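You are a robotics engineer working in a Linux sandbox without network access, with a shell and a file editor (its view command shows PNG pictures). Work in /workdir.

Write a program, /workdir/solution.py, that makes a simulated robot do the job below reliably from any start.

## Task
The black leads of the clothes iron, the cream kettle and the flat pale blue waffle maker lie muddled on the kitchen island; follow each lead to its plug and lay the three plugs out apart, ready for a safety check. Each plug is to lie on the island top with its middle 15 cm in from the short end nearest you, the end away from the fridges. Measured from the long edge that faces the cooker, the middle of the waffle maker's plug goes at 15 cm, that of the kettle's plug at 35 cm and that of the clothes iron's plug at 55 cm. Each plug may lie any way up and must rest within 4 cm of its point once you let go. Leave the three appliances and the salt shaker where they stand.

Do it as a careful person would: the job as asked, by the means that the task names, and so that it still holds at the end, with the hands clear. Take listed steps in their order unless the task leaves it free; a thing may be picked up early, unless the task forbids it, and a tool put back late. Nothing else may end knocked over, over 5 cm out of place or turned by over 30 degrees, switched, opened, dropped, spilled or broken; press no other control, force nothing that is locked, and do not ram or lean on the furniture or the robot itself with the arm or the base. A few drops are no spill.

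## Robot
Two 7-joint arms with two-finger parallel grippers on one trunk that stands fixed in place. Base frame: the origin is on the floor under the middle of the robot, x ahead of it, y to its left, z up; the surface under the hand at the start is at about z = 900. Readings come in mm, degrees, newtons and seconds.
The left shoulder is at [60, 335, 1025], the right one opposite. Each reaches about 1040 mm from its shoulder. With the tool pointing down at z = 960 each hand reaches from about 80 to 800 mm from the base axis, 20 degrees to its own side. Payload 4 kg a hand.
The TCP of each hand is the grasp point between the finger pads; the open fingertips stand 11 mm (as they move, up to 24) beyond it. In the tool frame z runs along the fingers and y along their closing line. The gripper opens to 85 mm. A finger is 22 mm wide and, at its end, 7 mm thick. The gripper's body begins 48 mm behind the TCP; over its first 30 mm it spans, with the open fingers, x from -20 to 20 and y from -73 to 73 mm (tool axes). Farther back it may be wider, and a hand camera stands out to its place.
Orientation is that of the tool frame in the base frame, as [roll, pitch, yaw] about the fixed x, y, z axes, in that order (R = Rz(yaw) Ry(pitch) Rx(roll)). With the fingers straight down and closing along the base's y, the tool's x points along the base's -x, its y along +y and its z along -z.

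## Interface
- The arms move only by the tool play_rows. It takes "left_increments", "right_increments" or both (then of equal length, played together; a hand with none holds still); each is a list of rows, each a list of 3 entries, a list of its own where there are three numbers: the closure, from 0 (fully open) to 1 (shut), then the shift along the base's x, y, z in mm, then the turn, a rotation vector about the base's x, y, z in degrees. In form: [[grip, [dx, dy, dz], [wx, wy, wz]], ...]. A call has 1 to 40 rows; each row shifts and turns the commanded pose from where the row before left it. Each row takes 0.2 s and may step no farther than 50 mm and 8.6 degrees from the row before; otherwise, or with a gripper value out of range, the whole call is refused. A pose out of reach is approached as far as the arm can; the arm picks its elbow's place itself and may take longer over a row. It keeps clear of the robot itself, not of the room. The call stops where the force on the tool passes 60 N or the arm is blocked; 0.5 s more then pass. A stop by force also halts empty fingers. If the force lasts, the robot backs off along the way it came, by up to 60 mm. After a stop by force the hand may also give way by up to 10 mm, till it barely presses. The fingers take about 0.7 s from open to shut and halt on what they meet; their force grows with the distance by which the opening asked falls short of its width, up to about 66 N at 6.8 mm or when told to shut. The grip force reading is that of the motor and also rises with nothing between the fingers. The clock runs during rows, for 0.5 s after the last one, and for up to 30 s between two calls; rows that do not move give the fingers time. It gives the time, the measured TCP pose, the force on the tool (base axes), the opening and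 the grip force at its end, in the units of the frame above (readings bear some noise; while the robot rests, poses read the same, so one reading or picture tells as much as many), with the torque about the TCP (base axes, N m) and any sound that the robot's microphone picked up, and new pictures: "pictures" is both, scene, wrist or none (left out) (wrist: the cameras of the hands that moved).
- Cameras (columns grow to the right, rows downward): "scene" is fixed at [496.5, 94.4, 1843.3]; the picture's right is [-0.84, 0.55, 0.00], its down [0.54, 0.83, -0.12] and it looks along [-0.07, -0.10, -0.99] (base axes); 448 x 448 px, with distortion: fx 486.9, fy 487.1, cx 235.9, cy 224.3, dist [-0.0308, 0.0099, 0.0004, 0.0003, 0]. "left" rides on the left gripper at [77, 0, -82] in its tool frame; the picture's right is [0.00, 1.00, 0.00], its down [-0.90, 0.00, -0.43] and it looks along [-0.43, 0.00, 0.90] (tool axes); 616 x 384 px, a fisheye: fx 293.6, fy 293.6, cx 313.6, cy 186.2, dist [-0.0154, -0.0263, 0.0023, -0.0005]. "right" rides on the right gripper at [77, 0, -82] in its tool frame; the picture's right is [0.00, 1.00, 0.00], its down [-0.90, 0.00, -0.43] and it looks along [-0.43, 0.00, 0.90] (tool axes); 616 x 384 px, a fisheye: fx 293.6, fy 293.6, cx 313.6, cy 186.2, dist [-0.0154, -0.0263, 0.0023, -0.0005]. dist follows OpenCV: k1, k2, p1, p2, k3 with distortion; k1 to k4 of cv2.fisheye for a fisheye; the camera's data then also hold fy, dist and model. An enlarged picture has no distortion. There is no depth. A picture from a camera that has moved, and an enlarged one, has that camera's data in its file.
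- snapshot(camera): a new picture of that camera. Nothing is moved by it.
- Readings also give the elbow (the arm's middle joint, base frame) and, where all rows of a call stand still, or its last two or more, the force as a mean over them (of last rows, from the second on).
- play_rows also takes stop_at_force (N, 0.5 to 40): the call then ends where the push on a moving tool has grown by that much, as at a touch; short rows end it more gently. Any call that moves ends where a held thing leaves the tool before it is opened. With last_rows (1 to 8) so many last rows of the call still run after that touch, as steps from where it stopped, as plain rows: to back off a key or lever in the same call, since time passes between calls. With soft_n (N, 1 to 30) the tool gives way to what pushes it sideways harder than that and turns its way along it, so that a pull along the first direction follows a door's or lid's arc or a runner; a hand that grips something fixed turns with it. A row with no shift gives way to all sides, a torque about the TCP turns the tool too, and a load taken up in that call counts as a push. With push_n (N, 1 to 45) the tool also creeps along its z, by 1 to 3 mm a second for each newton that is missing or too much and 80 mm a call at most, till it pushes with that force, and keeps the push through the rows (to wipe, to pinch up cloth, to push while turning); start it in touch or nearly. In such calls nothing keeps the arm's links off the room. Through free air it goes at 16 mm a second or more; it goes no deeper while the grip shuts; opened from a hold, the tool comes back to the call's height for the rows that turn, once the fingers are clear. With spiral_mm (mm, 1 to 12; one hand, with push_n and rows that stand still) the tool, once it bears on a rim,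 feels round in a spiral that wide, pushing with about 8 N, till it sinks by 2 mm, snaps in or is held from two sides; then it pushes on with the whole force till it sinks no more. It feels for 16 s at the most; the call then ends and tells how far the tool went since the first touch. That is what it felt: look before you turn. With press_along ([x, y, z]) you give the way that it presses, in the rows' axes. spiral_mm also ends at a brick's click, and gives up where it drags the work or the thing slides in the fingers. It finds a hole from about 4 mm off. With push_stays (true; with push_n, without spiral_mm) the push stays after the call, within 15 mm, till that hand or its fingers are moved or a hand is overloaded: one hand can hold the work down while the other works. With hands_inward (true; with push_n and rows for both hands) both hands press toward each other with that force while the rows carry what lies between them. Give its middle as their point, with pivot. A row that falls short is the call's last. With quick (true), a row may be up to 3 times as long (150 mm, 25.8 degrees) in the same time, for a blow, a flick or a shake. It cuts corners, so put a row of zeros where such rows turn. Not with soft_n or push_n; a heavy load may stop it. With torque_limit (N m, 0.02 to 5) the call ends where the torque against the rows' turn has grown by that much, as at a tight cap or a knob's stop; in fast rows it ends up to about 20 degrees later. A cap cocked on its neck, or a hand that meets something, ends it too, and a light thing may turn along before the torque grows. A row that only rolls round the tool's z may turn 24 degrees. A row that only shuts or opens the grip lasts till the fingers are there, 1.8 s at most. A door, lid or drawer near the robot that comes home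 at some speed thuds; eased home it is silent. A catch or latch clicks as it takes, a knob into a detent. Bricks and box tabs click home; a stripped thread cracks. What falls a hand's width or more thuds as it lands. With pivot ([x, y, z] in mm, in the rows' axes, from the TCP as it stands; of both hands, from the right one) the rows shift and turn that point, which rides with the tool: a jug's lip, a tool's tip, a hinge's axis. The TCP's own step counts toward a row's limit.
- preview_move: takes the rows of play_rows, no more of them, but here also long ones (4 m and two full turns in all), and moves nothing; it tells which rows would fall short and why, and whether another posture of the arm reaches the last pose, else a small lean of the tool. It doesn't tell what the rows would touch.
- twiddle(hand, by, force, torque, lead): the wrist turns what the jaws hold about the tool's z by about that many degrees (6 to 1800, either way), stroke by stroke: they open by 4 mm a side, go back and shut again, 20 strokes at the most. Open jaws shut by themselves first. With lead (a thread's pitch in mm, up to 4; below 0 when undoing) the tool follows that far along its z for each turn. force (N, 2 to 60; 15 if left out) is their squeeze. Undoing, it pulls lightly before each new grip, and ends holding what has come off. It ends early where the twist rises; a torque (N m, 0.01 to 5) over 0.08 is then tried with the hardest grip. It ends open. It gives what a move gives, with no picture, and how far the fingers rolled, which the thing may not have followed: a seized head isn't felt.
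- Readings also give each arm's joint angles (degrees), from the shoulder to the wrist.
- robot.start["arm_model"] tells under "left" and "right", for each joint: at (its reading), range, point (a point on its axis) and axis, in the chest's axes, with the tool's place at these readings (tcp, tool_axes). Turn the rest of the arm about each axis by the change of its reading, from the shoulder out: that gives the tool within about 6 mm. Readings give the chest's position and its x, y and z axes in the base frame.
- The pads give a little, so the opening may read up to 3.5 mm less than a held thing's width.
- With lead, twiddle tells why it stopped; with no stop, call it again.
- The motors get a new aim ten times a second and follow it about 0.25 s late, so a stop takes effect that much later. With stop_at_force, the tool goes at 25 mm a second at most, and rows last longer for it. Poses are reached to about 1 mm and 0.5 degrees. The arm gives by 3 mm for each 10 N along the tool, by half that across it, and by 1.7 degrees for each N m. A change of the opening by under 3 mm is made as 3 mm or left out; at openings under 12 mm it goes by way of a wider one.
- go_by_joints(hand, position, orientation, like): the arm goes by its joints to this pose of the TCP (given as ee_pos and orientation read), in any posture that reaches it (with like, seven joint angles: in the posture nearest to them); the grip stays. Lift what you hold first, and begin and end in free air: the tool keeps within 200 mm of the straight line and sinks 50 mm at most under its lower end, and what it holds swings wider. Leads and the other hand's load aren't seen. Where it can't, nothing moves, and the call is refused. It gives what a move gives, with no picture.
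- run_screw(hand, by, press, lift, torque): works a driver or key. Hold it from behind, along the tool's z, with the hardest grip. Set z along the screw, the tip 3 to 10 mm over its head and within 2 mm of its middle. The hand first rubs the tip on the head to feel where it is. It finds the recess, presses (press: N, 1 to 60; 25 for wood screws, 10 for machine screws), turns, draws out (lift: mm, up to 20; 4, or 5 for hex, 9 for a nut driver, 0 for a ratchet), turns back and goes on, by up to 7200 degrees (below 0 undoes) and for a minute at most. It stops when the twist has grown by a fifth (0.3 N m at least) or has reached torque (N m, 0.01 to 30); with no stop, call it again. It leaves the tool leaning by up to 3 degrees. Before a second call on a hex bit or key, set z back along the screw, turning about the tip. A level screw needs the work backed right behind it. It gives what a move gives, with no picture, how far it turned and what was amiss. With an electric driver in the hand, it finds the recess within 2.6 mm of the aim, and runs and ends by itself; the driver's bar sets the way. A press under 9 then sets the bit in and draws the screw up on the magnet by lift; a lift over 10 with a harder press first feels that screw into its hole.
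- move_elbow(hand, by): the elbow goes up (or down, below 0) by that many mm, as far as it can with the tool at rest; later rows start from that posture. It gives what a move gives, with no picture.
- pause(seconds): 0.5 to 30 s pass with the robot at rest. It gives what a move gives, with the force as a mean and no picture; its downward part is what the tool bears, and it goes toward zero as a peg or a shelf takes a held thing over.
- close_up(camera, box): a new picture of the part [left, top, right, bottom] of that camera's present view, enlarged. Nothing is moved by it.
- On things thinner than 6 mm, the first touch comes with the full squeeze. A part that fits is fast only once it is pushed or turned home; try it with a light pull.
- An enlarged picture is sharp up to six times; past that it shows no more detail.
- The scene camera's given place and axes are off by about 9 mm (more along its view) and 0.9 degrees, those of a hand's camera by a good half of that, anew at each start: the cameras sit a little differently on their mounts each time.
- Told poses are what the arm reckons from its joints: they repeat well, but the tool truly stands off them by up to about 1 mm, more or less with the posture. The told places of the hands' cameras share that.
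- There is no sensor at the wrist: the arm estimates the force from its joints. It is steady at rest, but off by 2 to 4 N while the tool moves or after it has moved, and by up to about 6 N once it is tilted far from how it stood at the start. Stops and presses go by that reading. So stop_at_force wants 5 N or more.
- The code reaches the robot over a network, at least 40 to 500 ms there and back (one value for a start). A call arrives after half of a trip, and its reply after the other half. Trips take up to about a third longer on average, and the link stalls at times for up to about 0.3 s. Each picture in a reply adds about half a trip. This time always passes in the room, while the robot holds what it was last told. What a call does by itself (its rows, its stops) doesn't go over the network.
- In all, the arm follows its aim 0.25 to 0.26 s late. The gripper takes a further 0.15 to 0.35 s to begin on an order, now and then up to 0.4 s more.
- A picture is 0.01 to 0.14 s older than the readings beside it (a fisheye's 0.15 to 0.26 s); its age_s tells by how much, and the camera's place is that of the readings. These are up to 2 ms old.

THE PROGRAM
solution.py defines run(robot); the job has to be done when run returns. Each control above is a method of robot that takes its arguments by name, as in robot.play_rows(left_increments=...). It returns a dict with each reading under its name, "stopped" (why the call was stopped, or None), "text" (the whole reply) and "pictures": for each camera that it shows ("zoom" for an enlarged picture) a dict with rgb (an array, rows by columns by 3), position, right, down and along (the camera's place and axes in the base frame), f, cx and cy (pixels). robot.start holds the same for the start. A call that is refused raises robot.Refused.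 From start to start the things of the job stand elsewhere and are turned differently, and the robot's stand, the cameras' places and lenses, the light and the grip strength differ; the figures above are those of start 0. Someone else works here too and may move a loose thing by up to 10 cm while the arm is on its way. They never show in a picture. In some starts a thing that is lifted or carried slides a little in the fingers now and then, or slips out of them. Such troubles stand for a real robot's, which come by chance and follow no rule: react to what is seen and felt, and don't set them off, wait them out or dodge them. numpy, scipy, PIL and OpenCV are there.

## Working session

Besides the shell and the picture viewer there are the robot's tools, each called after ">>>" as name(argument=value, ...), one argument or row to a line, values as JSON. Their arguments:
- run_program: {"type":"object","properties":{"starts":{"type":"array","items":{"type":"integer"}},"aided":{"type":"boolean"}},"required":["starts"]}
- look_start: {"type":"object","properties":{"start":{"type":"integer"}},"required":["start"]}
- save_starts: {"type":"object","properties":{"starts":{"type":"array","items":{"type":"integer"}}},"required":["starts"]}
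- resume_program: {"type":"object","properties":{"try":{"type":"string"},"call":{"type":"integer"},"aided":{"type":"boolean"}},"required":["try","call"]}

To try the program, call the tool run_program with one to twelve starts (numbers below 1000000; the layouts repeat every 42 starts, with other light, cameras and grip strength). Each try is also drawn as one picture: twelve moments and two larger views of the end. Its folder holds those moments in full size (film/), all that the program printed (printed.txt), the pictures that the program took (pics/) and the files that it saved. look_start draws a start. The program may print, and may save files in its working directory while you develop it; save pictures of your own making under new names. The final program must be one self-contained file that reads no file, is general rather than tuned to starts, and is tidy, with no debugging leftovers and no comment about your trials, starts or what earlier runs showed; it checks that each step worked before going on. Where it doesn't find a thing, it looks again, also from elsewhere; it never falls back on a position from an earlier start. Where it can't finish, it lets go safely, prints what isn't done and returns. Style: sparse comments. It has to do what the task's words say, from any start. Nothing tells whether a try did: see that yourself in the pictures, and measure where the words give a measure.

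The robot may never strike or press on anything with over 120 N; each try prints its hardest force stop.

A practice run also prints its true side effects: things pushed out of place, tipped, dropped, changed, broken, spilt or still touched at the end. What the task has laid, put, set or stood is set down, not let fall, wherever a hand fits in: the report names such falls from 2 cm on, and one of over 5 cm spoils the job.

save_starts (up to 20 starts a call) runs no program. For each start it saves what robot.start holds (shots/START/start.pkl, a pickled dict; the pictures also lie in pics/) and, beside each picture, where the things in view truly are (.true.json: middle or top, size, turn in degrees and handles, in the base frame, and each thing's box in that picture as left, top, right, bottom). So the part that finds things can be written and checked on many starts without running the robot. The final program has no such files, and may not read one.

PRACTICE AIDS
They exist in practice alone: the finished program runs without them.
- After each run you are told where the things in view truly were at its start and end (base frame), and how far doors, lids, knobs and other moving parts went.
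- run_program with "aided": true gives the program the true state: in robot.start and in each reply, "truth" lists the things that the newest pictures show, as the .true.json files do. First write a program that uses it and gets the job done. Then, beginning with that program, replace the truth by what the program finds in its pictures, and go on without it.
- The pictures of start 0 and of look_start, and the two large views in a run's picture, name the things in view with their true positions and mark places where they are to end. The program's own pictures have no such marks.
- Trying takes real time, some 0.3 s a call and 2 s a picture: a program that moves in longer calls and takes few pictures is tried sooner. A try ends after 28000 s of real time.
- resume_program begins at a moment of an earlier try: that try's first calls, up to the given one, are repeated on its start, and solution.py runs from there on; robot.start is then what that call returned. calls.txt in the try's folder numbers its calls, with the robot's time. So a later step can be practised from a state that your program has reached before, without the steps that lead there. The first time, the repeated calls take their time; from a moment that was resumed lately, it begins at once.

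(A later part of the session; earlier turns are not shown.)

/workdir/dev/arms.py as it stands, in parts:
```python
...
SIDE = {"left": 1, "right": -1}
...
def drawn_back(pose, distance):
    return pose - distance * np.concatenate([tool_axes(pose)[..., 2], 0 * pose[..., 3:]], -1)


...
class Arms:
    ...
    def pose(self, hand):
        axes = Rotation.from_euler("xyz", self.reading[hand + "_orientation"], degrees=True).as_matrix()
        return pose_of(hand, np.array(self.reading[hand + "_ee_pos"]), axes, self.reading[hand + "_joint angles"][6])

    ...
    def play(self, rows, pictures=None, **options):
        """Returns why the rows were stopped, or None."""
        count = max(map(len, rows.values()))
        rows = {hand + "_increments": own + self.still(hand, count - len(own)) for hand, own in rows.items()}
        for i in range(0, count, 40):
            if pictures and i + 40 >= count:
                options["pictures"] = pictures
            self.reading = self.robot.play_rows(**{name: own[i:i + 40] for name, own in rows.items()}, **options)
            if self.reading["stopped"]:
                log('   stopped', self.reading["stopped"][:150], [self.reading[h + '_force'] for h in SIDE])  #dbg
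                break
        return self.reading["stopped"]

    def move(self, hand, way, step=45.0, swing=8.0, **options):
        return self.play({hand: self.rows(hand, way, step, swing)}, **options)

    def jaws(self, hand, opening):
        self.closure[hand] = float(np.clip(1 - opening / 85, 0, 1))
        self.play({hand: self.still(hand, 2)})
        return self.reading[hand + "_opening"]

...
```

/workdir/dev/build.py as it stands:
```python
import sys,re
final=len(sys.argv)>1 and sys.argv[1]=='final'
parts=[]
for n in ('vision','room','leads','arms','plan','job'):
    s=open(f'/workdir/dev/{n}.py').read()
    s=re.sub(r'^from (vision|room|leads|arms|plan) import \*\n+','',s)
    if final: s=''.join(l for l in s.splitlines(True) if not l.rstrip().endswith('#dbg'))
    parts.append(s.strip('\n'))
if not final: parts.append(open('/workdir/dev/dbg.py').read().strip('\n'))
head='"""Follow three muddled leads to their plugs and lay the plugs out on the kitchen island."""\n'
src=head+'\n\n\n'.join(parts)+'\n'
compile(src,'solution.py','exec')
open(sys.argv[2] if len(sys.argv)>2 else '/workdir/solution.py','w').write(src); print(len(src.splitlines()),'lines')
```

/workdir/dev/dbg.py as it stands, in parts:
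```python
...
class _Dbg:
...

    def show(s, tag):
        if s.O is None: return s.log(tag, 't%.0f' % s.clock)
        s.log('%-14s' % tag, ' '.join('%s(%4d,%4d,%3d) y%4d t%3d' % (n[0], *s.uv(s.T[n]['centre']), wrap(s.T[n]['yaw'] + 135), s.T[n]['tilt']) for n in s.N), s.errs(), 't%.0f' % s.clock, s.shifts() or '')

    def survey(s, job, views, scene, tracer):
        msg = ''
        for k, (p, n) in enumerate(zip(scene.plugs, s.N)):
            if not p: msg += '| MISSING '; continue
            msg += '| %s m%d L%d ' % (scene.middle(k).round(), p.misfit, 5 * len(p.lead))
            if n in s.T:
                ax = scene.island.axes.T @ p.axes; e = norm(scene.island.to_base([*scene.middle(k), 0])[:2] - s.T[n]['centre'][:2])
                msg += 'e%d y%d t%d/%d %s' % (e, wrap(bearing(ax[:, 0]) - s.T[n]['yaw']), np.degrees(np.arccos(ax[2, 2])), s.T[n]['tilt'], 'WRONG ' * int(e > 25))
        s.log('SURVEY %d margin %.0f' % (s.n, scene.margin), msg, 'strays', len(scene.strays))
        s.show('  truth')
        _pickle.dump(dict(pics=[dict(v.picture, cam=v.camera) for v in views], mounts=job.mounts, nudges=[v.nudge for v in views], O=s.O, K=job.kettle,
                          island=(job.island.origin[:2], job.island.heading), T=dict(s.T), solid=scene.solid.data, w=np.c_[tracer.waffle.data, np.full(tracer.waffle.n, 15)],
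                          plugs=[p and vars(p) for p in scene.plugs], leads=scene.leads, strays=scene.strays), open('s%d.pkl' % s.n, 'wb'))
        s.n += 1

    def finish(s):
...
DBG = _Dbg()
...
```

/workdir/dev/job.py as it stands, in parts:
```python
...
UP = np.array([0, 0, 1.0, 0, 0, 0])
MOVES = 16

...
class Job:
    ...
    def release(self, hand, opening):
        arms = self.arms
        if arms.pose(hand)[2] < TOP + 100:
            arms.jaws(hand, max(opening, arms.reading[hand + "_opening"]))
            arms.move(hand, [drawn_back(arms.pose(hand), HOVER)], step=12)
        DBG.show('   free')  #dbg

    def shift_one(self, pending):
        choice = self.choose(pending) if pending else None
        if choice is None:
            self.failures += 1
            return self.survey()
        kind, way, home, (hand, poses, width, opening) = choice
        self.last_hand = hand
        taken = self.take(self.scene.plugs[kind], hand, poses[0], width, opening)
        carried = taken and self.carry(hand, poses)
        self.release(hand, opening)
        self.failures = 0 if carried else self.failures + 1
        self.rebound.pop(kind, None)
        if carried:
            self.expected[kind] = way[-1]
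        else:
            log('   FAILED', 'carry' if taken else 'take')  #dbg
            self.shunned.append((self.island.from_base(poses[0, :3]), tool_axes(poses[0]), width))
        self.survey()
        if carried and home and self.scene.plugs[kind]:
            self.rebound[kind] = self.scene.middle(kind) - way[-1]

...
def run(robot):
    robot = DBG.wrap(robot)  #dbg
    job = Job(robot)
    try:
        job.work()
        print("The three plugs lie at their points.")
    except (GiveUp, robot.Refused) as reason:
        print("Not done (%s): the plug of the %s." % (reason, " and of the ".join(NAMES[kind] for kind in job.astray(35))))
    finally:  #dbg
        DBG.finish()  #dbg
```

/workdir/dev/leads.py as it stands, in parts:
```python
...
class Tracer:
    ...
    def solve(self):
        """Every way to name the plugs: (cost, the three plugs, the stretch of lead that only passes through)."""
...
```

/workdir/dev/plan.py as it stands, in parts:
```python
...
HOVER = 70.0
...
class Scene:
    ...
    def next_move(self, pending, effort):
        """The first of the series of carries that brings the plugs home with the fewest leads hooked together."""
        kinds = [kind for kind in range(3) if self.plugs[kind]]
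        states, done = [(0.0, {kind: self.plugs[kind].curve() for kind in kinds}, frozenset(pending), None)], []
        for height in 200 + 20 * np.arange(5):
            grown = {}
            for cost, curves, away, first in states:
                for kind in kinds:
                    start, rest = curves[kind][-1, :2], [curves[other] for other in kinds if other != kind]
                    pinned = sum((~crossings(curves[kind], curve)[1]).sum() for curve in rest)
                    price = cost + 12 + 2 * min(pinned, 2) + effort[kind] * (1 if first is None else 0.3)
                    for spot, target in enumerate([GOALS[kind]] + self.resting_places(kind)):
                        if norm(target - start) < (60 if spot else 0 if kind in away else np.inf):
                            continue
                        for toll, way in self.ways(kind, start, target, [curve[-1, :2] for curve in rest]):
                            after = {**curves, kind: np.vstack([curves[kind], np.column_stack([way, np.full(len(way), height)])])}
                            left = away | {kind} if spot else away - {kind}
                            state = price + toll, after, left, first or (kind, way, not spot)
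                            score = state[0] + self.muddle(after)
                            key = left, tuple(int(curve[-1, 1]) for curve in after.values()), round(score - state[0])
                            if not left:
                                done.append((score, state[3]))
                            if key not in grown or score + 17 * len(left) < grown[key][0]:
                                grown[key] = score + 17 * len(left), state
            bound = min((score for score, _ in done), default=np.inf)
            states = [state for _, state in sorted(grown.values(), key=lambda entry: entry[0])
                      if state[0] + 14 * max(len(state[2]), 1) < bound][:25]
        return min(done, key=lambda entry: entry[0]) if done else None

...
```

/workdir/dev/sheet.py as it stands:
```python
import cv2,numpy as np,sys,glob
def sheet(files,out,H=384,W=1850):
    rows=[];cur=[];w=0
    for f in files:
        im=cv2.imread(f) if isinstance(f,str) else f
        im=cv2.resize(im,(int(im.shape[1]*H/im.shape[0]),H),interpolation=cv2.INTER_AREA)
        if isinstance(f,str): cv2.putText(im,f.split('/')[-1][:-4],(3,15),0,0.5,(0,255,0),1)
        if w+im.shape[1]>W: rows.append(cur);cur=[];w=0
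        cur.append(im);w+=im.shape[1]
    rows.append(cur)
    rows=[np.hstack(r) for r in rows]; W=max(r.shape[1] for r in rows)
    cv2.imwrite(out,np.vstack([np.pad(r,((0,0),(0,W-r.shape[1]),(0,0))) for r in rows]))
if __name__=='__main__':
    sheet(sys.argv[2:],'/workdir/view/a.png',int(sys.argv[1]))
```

View /workdir/view/a.png

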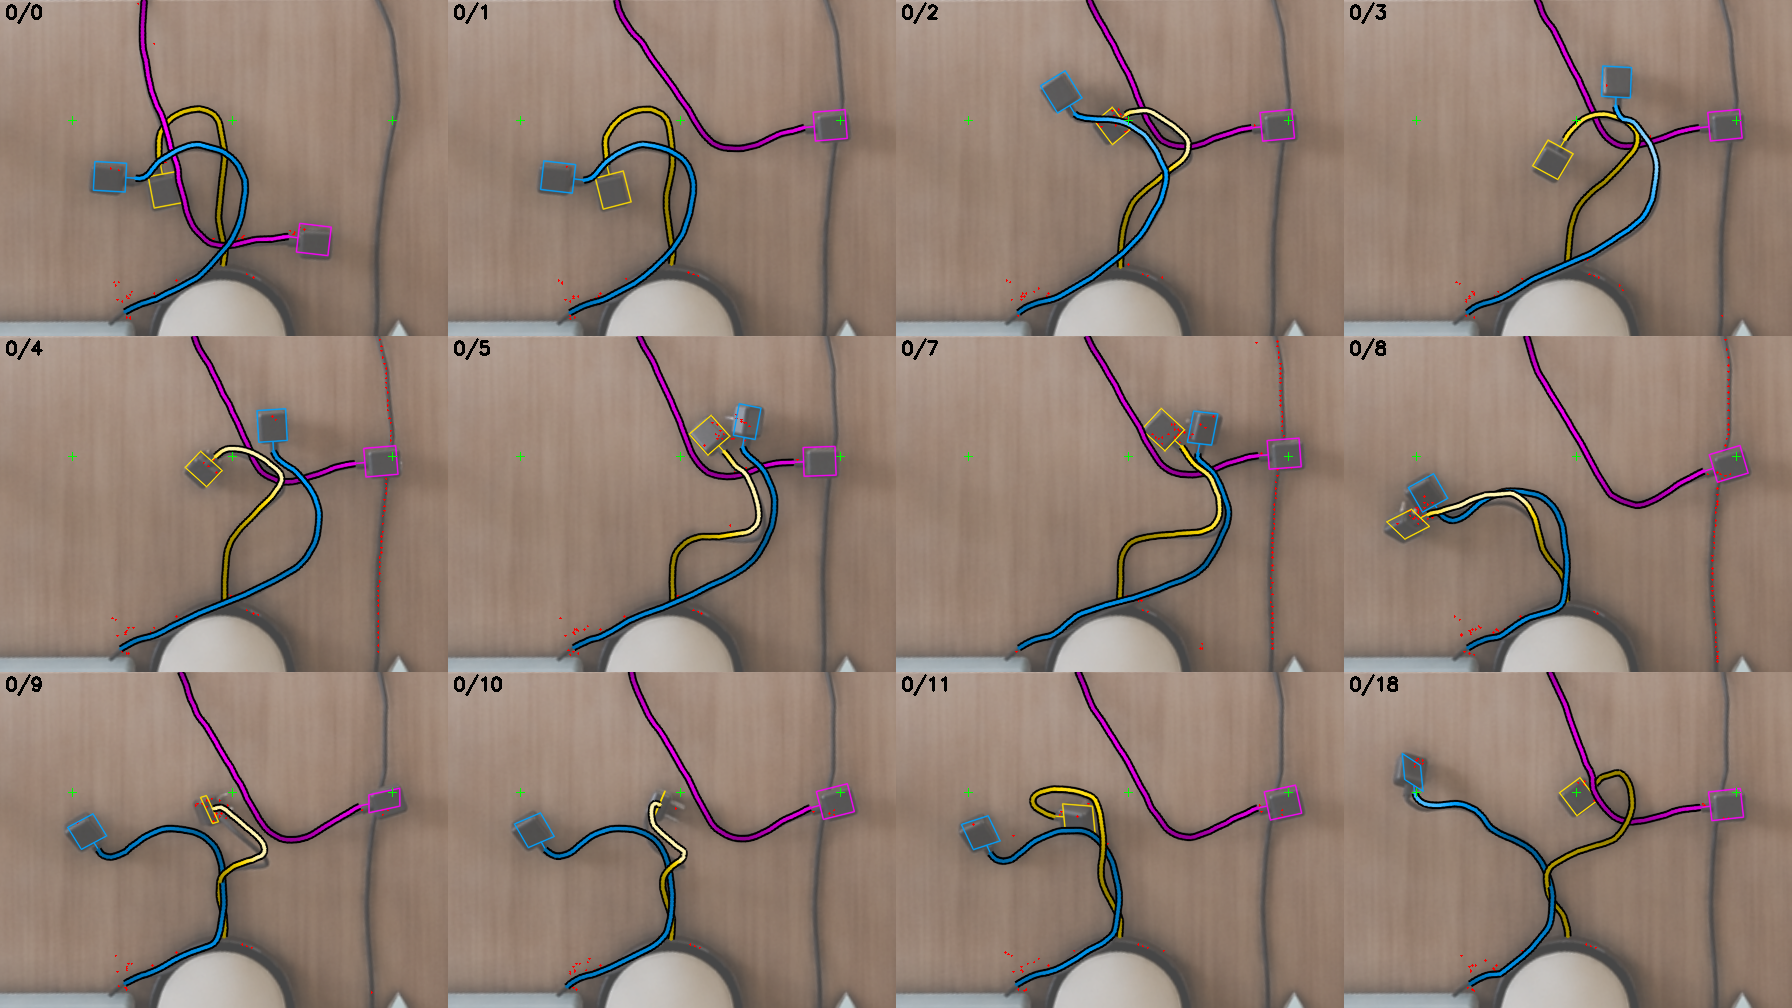

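```bash
cd /workdir/dev; export OMP_NUM_THREADS=1 OPENBLAS_NUM_THREADS=1; python sv.py 009_start29 0 1 2 3 4 5 6 7 8 10 14 18; grep -E "^MOVE|FAIL|   grip|   over|   free|WRONG|MISSING|left the|OFF" ../runs/009_start29/log.txt | cut -c1-130 | head -60
```

```text
MOVE I home score 131 effort [8. 0. 0.] way [290. 501. 150. 550.]
   grip 36.0   w( 283, 297, 21) y -37 t  5 k( 234, 359, 21) y  83 t  9 i( 290, 500, 22) y  60 t  4 [199.  85. 149.] t74 
   over        w( 283, 297, 21) y -36 t  5 k( 234, 359, 21) y  82 t  9 i( 149, 548, 57) y  61 t  5 [199.  85.   1.] t82 
   free        w( 283, 297, 21) y -36 t  5 k( 234, 359, 21) y  82 t  9 i( 109, 563, 18) y  88 t 90 [199.  85.  43.] t89 
MOVE W home score 120 effort [ 7.  0. 19.] way [283. 298. 150. 150.]
   grip 36.0   w( 284, 297, 22) y -33 t  5 k( 234, 359, 21) y  82 t  9 i( 109, 563, 18) y  88 t 90 [200.  85.  43.] t149 
   over        w( 149, 149, 58) y  86 t  6 k( 129, 242, 24) y 137 t 32 i( 109, 563, 18) y  88 t 90 [  1. 110.  43.] t161 
   free        w( 151, 203, 21) y  73 t  8 k( 137, 251, 22) y 150 t 20 i( 109, 563, 18) y  88 t 90 [ 53. 100.  43.] t167 
MOVE K home score 183 effort [ 2. 14. 18.] way [141. 251. 150. 350.]
   grip 36.0   w( 151, 203, 21) y  72 t  4 k( 137, 253, 22) y 147 t 18 i( 109, 563, 18) y  88 t 90 [53. 97. 43.] t225 
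   over        w( 115, 297, 16) y  59 t 45 k( 152, 351, 51) y  72 t 21 i( 109, 563, 18) y  88 t 90 [151.   3.  43.] t232 
   free        w( 123, 292, 17) y  53 t 43 k( 151, 339, 21) y 110 t 16 i( 109, 563, 18) y  88 t 90 [145.  11.  43.] t237 
MOVE W home score 37 effort [ 2.  6. 20.] way [128. 296. 150. 107.]
   grip 36.0   w( 124, 292, 18) y  51 t 43 k( 152, 340, 21) y 110 t 16 i( 109, 563, 18) y  88 t 90 [145.  10.  43.] t293 
   over        w( 150, 111, 48) y  82 t 45 k( 120, 171, 20) y 144 t 59 i( 109, 563, 18) y  88 t 90 [ 38. 181.  43.] t303 
   free        w( 145, 138, 21) y 103 t  9 k( 129, 177, 20) y 179 t 62 i( 109, 563, 18) y  88 t 90 [ 13. 174.  43.] t310 
MOVE I home score 66 effort [ 5. 63. 18.] way [101. 569. 189. 534.]
   grip 4.0    w( 141, 148, 21) y  99 t  5 k( 130, 186, 20) y 175 t 61 i( 110, 569, 18) y  63 t 90 [  9. 164.  44.] t367 
   free        w( 141, 148, 21) y  99 t  5 k( 130, 186, 20) y 175 t 61 i( 107, 568, 18) y  88 t 90 [  9. 164.  46.] t371 
   FAILED take
MOVE I home score 70 effort [ 5. 59. 23.] way [100. 575. 150. 550.]
   grip 24.1   w( 141, 148, 21) y  99 t  5 k( 130, 186, 20) y 175 t 61 i( 108, 567, 19) y-126 t 94 [  9. 164.  45.] t478 
   over        w( 141, 148, 21) y  99 t  5 k( 130, 186, 20) y 175 t 61 i( 158, 544, 53) y-127 t 93 [  9. 164.  10.] t483 
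   free        w( 141, 148, 21) y  99 t  5 k( 130, 186, 20) y 175 t 61 i( 164, 539, 18) y  60 t 90 [  9. 164.  18.] t489 
MOVE K home score 61 effort [ 5. 45. 18.] way [135. 192. 150. 350.]
   grip 10.4   w( 137, 147, 21) y 102 t 13 k( 130, 187, 20) y 172 t 59 i( 164, 539, 18) y  60 t 90 [ 12. 164.  18.] t553 
   over        w(  97, 288, 21) y  78 t 46 k( 143, 352, 40) y 108 t 17 i( 164, 539, 18) y  60 t 90 [148.   7.  18.] t561 
   free        w( 104, 290, 20) y  65 t 34 k( 142, 354, 21) y 112 t 16 i( 164, 539, 18) y  60 t 90 [148.   9.  18.] t567 
MOVE W home score 18 effort [ 2.  5. 19.] way [102. 286. 158. 117.]
   grip 36.0   w( 107, 289, 20) y  61 t 36 k( 142, 354, 21) y 112 t 16 i( 164, 539, 18) y  60 t 90 [146.   9.  18.] t626 
   over        w( 161, 120, 47) y  92 t 41 k( 137, 230, 23) y 138 t 27 i( 164, 539, 18) y  60 t 90 [ 32. 121.  18.] t636 
   free        w( 148, 179, 20) y  82 t 34 k( 135, 223, 21) y 157 t 16 i( 164, 539, 18) y  60 t 90 [ 29. 127.  18.] t643 
MOVE W home score 34 effort [ 1.  9. 18.] way [146. 174. 157. 106.]
   grip 36.0   w( 148, 179, 19) y  82 t 33 k( 135, 223, 21) y 157 t 16 i( 164, 539, 18) y  60 t 90 [ 29. 127.  18.] t699 
   over        w( 157, 106, 54) y  97 t 33 k( 122, 150, 18) y 166 t 68 i( 164, 539, 18) y  60 t 90 [ 44. 202.  18.] t704 
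   free        w( 144, 124, 20) y 109 t 34 k( 127, 152, 18) y-176 t 70 i( 164, 539, 18) y  60 t 90 [ 27. 199.  18.] t711 
MOVE W home score 112 effort [ 1. 31. 19.] way [145. 117. 161. 137.]
   grip 36.0   w( 144, 124, 20) y 108 t 34 k( 127, 153, 18) y-176 t 70 i( 164, 539, 18) y  60 t 90 [ 27. 198.  18.] t770 
   over        w( 159, 139, 54) y 108 t 34 k( 130, 160, 18) y-174 t 70 i( 164, 539, 18) y  60 t 90 [ 14. 191.  18.] t774 
   free        w( 150, 141, 20) y  92 t 33 k( 128, 166, 18) y 179 t 70 i( 164, 539, 18) y  60 t 90 [  8. 185.  18.] t780 
MOVE K home score 116 effort [ 6. 99. 19.] way [132. 174. 150. 350.]
   free        w( 147, 140, 19) y  93 t 32 k( 125, 167, 18) y 176 t 70 i( 164, 539, 18) y  60 t 90 [  9. 184.  18.] t842 
   FAILED take
MOVE K home score 122 effort [  6. 105.  18.] way [129. 175. 150. 350.]
   free        w( 146, 151, 20) y  88 t 33 k( 125, 177, 18) y 176 t 70 i( 164, 539, 18) y  60 t 90 [  4. 174.  18.] t911 
   FAILED take
MOVE K home score 132 effort [ 13. 116.  18.] way [128. 185. 150. 350.]
   grip 4.7    w( 135, 143, 20) y 107 t 34 k( 115, 177, 21) y-173 t 53 i( 164, 539, 18) y  60 t 90 [ 16. 176.  18.] t1015 
   free        w( 128, 145, 20) y 101 t 36 k( 116, 179, 22) y-175 t 49 i( 164, 539, 18) y  60 t 90 [ 22. 173.  18.] t1019 
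   FAILED take
MOVE W ASIDE score 68 effort [ 2. 16. 20.] way [128. 140.  41. 153.  69. 284.]
   grip 36.0   w( 129, 145, 20) y 100 t 36 k( 116, 179, 22) y-175 t 49 i( 164, 539, 18) y  60 t 90 [ 21. 173.  18.] t1074 
   over        w(  69, 284, 53) y  86 t 36 k( 112, 264, 20) y 129 t 62 i( 164, 539, 18) y  60 t 90 [157.  93.  18.] t1086 
   free        w(  77, 266, 20) y  86 t 36 k( 117, 265, 20) y 125 t 62 i( 164, 539, 18) y  60 t 90 [137.  91.  18.] t1092 
MOVE K home score 86 effort [11. 22. 18.] way [123. 272. 150. 350.]
   grip 10.4   w(  77, 266, 20) y  86 t 36 k( 116, 264, 20) y 126 t 62 i( 164, 539, 18) y  60 t 90 [137.  92.  18.] t1151 
   over        w(  80, 266, 19) y  86 t 34 k( 141, 353, 54) y  65 t 63 i( 164, 539, 18) y  60 t 90 [136.   9.  18.] t1156 
   free        w(  81, 266, 19) y  85 t 34 k( 126, 350, 23) y 119 t 28 i( 164, 539, 18) y  60 t 90 [135.  23.  18.] t1163 
MOVE W ASIDE score 67 effort [17.  7. 18.] way [ 79. 261. 198. 301. 253. 501.]
   grip 4.7    w(  79, 266, 20) y  89 t 37 k( 126, 350, 23) y 120 t 27 i( 164, 539, 18) y  60 t 90 [136.  23.  18.] t1221 
```

View /workdir/view/a.png

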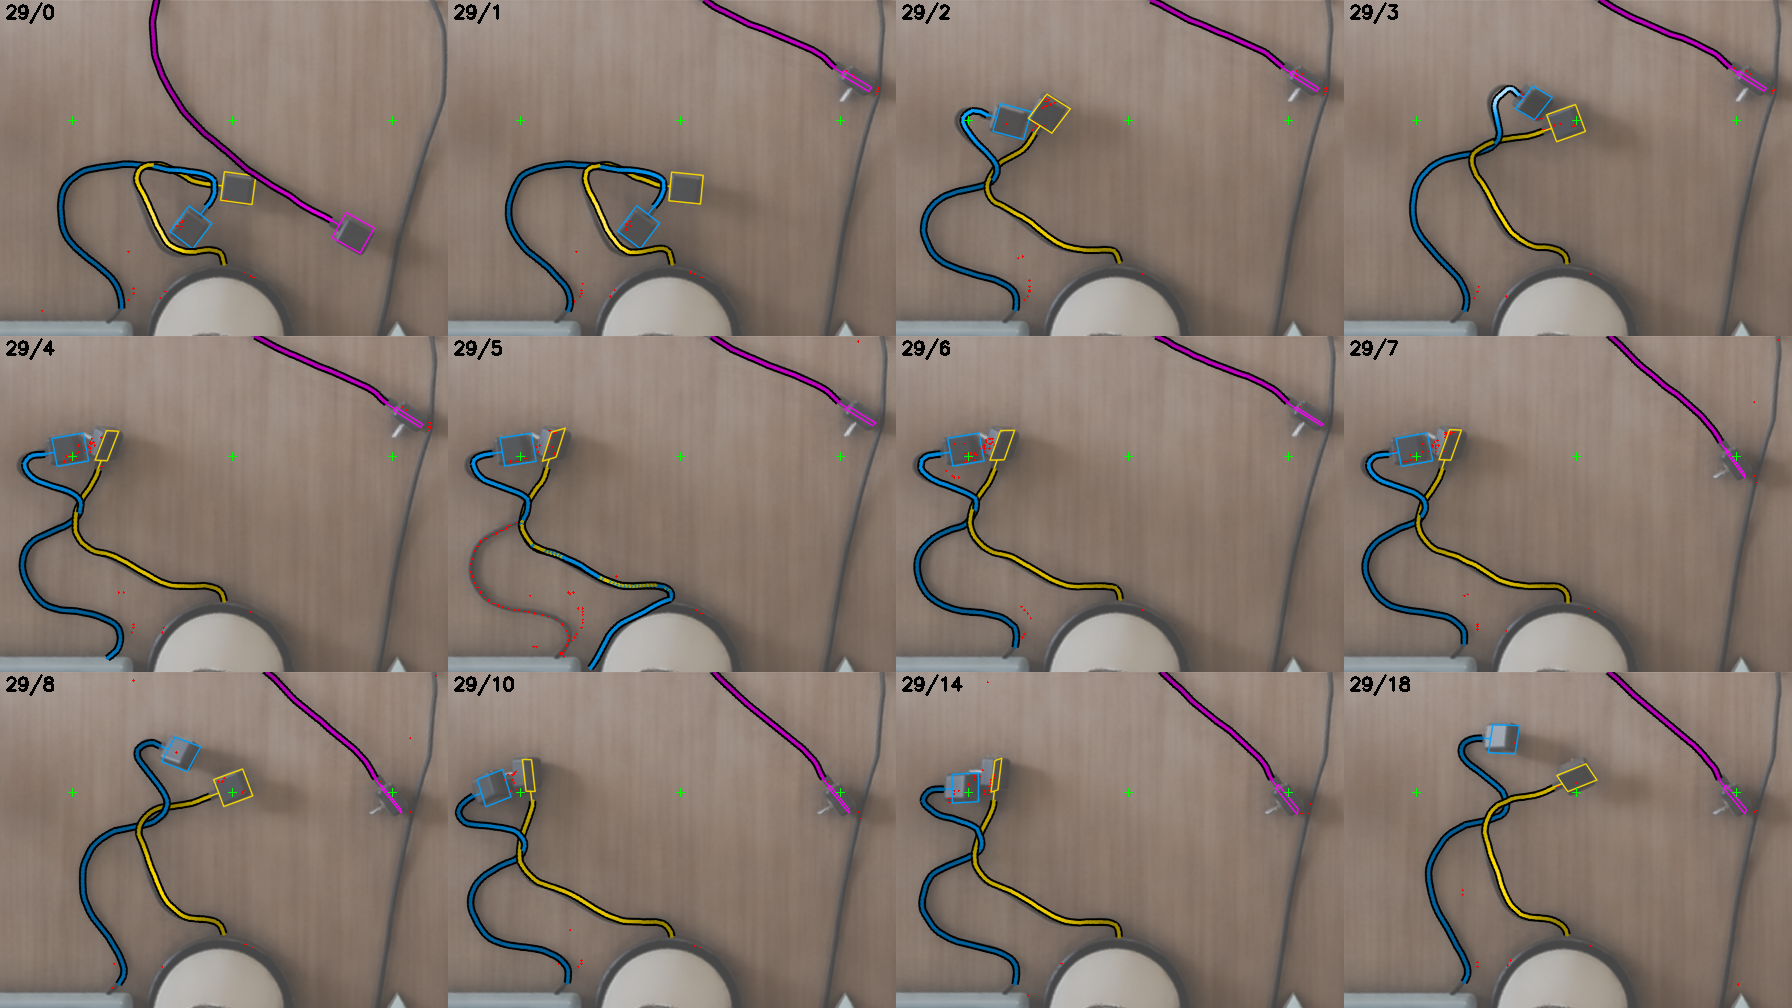

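```bash
cd /workdir/dev; python - <<'EOF'
p='job.py'; s=open(p).read()
s=s.replace('''            arms.jaws(hand, max(opening, arms.reading[hand + "_opening"]))
            arms.move(hand, [drawn_back(arms.pose(hand), HOVER)], step=12)
''','''            for width, distance in ((max(opening, 56), 24), (85, HOVER - 24)):
                arms.jaws(hand, width)
                arms.move(hand, [drawn_back(arms.pose(hand), distance)], step=12)
''')
s=s.replace("MOVES = 16","MOVES = 4")
s=s.replace('''        self.last_hand = hand
''','''        self.last_hand = hand
        DBG.act = dict(kind=kind, hand=hand, poses=poses, width=width, stages=[])  #dbg
''')
s=s.replace('''    job = Job(robot)
''','''    job = Job(robot)
    DBG.job = job  #dbg
''')
open(p,'w').write(s)
p='dbg.py'; s=open(p).read()
s=s.replace('''    def show(s, tag):
''','''    act = None

    def show(s, tag):
        if s.act: s.act['stages'].append((tag.split()[0], s.job.arms.pose(s.act['hand']), {n: s.T.get(n) for n in s.N}, s.job.arms.reading[s.act['hand'] + '_opening']))
''')
s=s.replace("strays=scene.strays)","strays=scene.strays, act=s.act)").replace("        s.n += 1\n","        s.n += 1; s.act = None\n")
open(p,'w').write(s)
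p='plan.py'; s=open(p).read()
s=s.replace("2 * min(pinned, 2)","35 * min(pinned, 2)")
open(p,'w').write(s)
p='arms.py'; s=open(p).read()
s=s.replace('''self.reading["stopped"][:150], [self.reading[h + '_force'] for h in SIDE])''','''self.reading["stopped"].split(';')[0].replace('the force on the tool changed by as much as was asked', 'F'), [self.reading[h[:-11] + '_force'] for h in rows])''')
open(p,'w').write(s)
EOF
python build.py; python -c "import mujoco" ; python -c "import numba"; which gcc cc g++ clang; python -c "
import numpy as np,scipy,time; print(np.__version__,scipy.__version__)
for dt in ('f8','f4'):
    J=np.random.rand(200,150,90).astype(dt); t=time.time(); H=J.transpose(0,2,1)@J; t1=time.time(); np.linalg.solve(H,np.ones((200,90,1),dt)); print(dt,(t1-t)*5,(time.time()-t1)*5,'ms each')
"
```

```text
1245 lines
2.3.5 1.16.1
f8 0.12641310691833496 0.07596850395202637 ms each
f4 0.06620168685913086 0.08145332336425781 ms each
Traceback (most recent call last):
  File "<string>", line 1, in <module>
    import numba
ModuleNotFoundError: No module named 'numba'
which: no gcc in (/usr/local/sbin:/usr/local/bin:/usr/sbin:/usr/bin:/sbin:/bin)
which: no cc in (/usr/local/sbin:/usr/local/bin:/usr/sbin:/usr/bin:/sbin:/bin)
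which: no g++ in (/usr/local/sbin:/usr/local/bin:/usr/sbin:/usr/bin:/sbin:/bin)
which: no clang in (/usr/local/sbin:/usr/local/bin:/usr/sbin:/usr/bin:/sbin:/bin)
```

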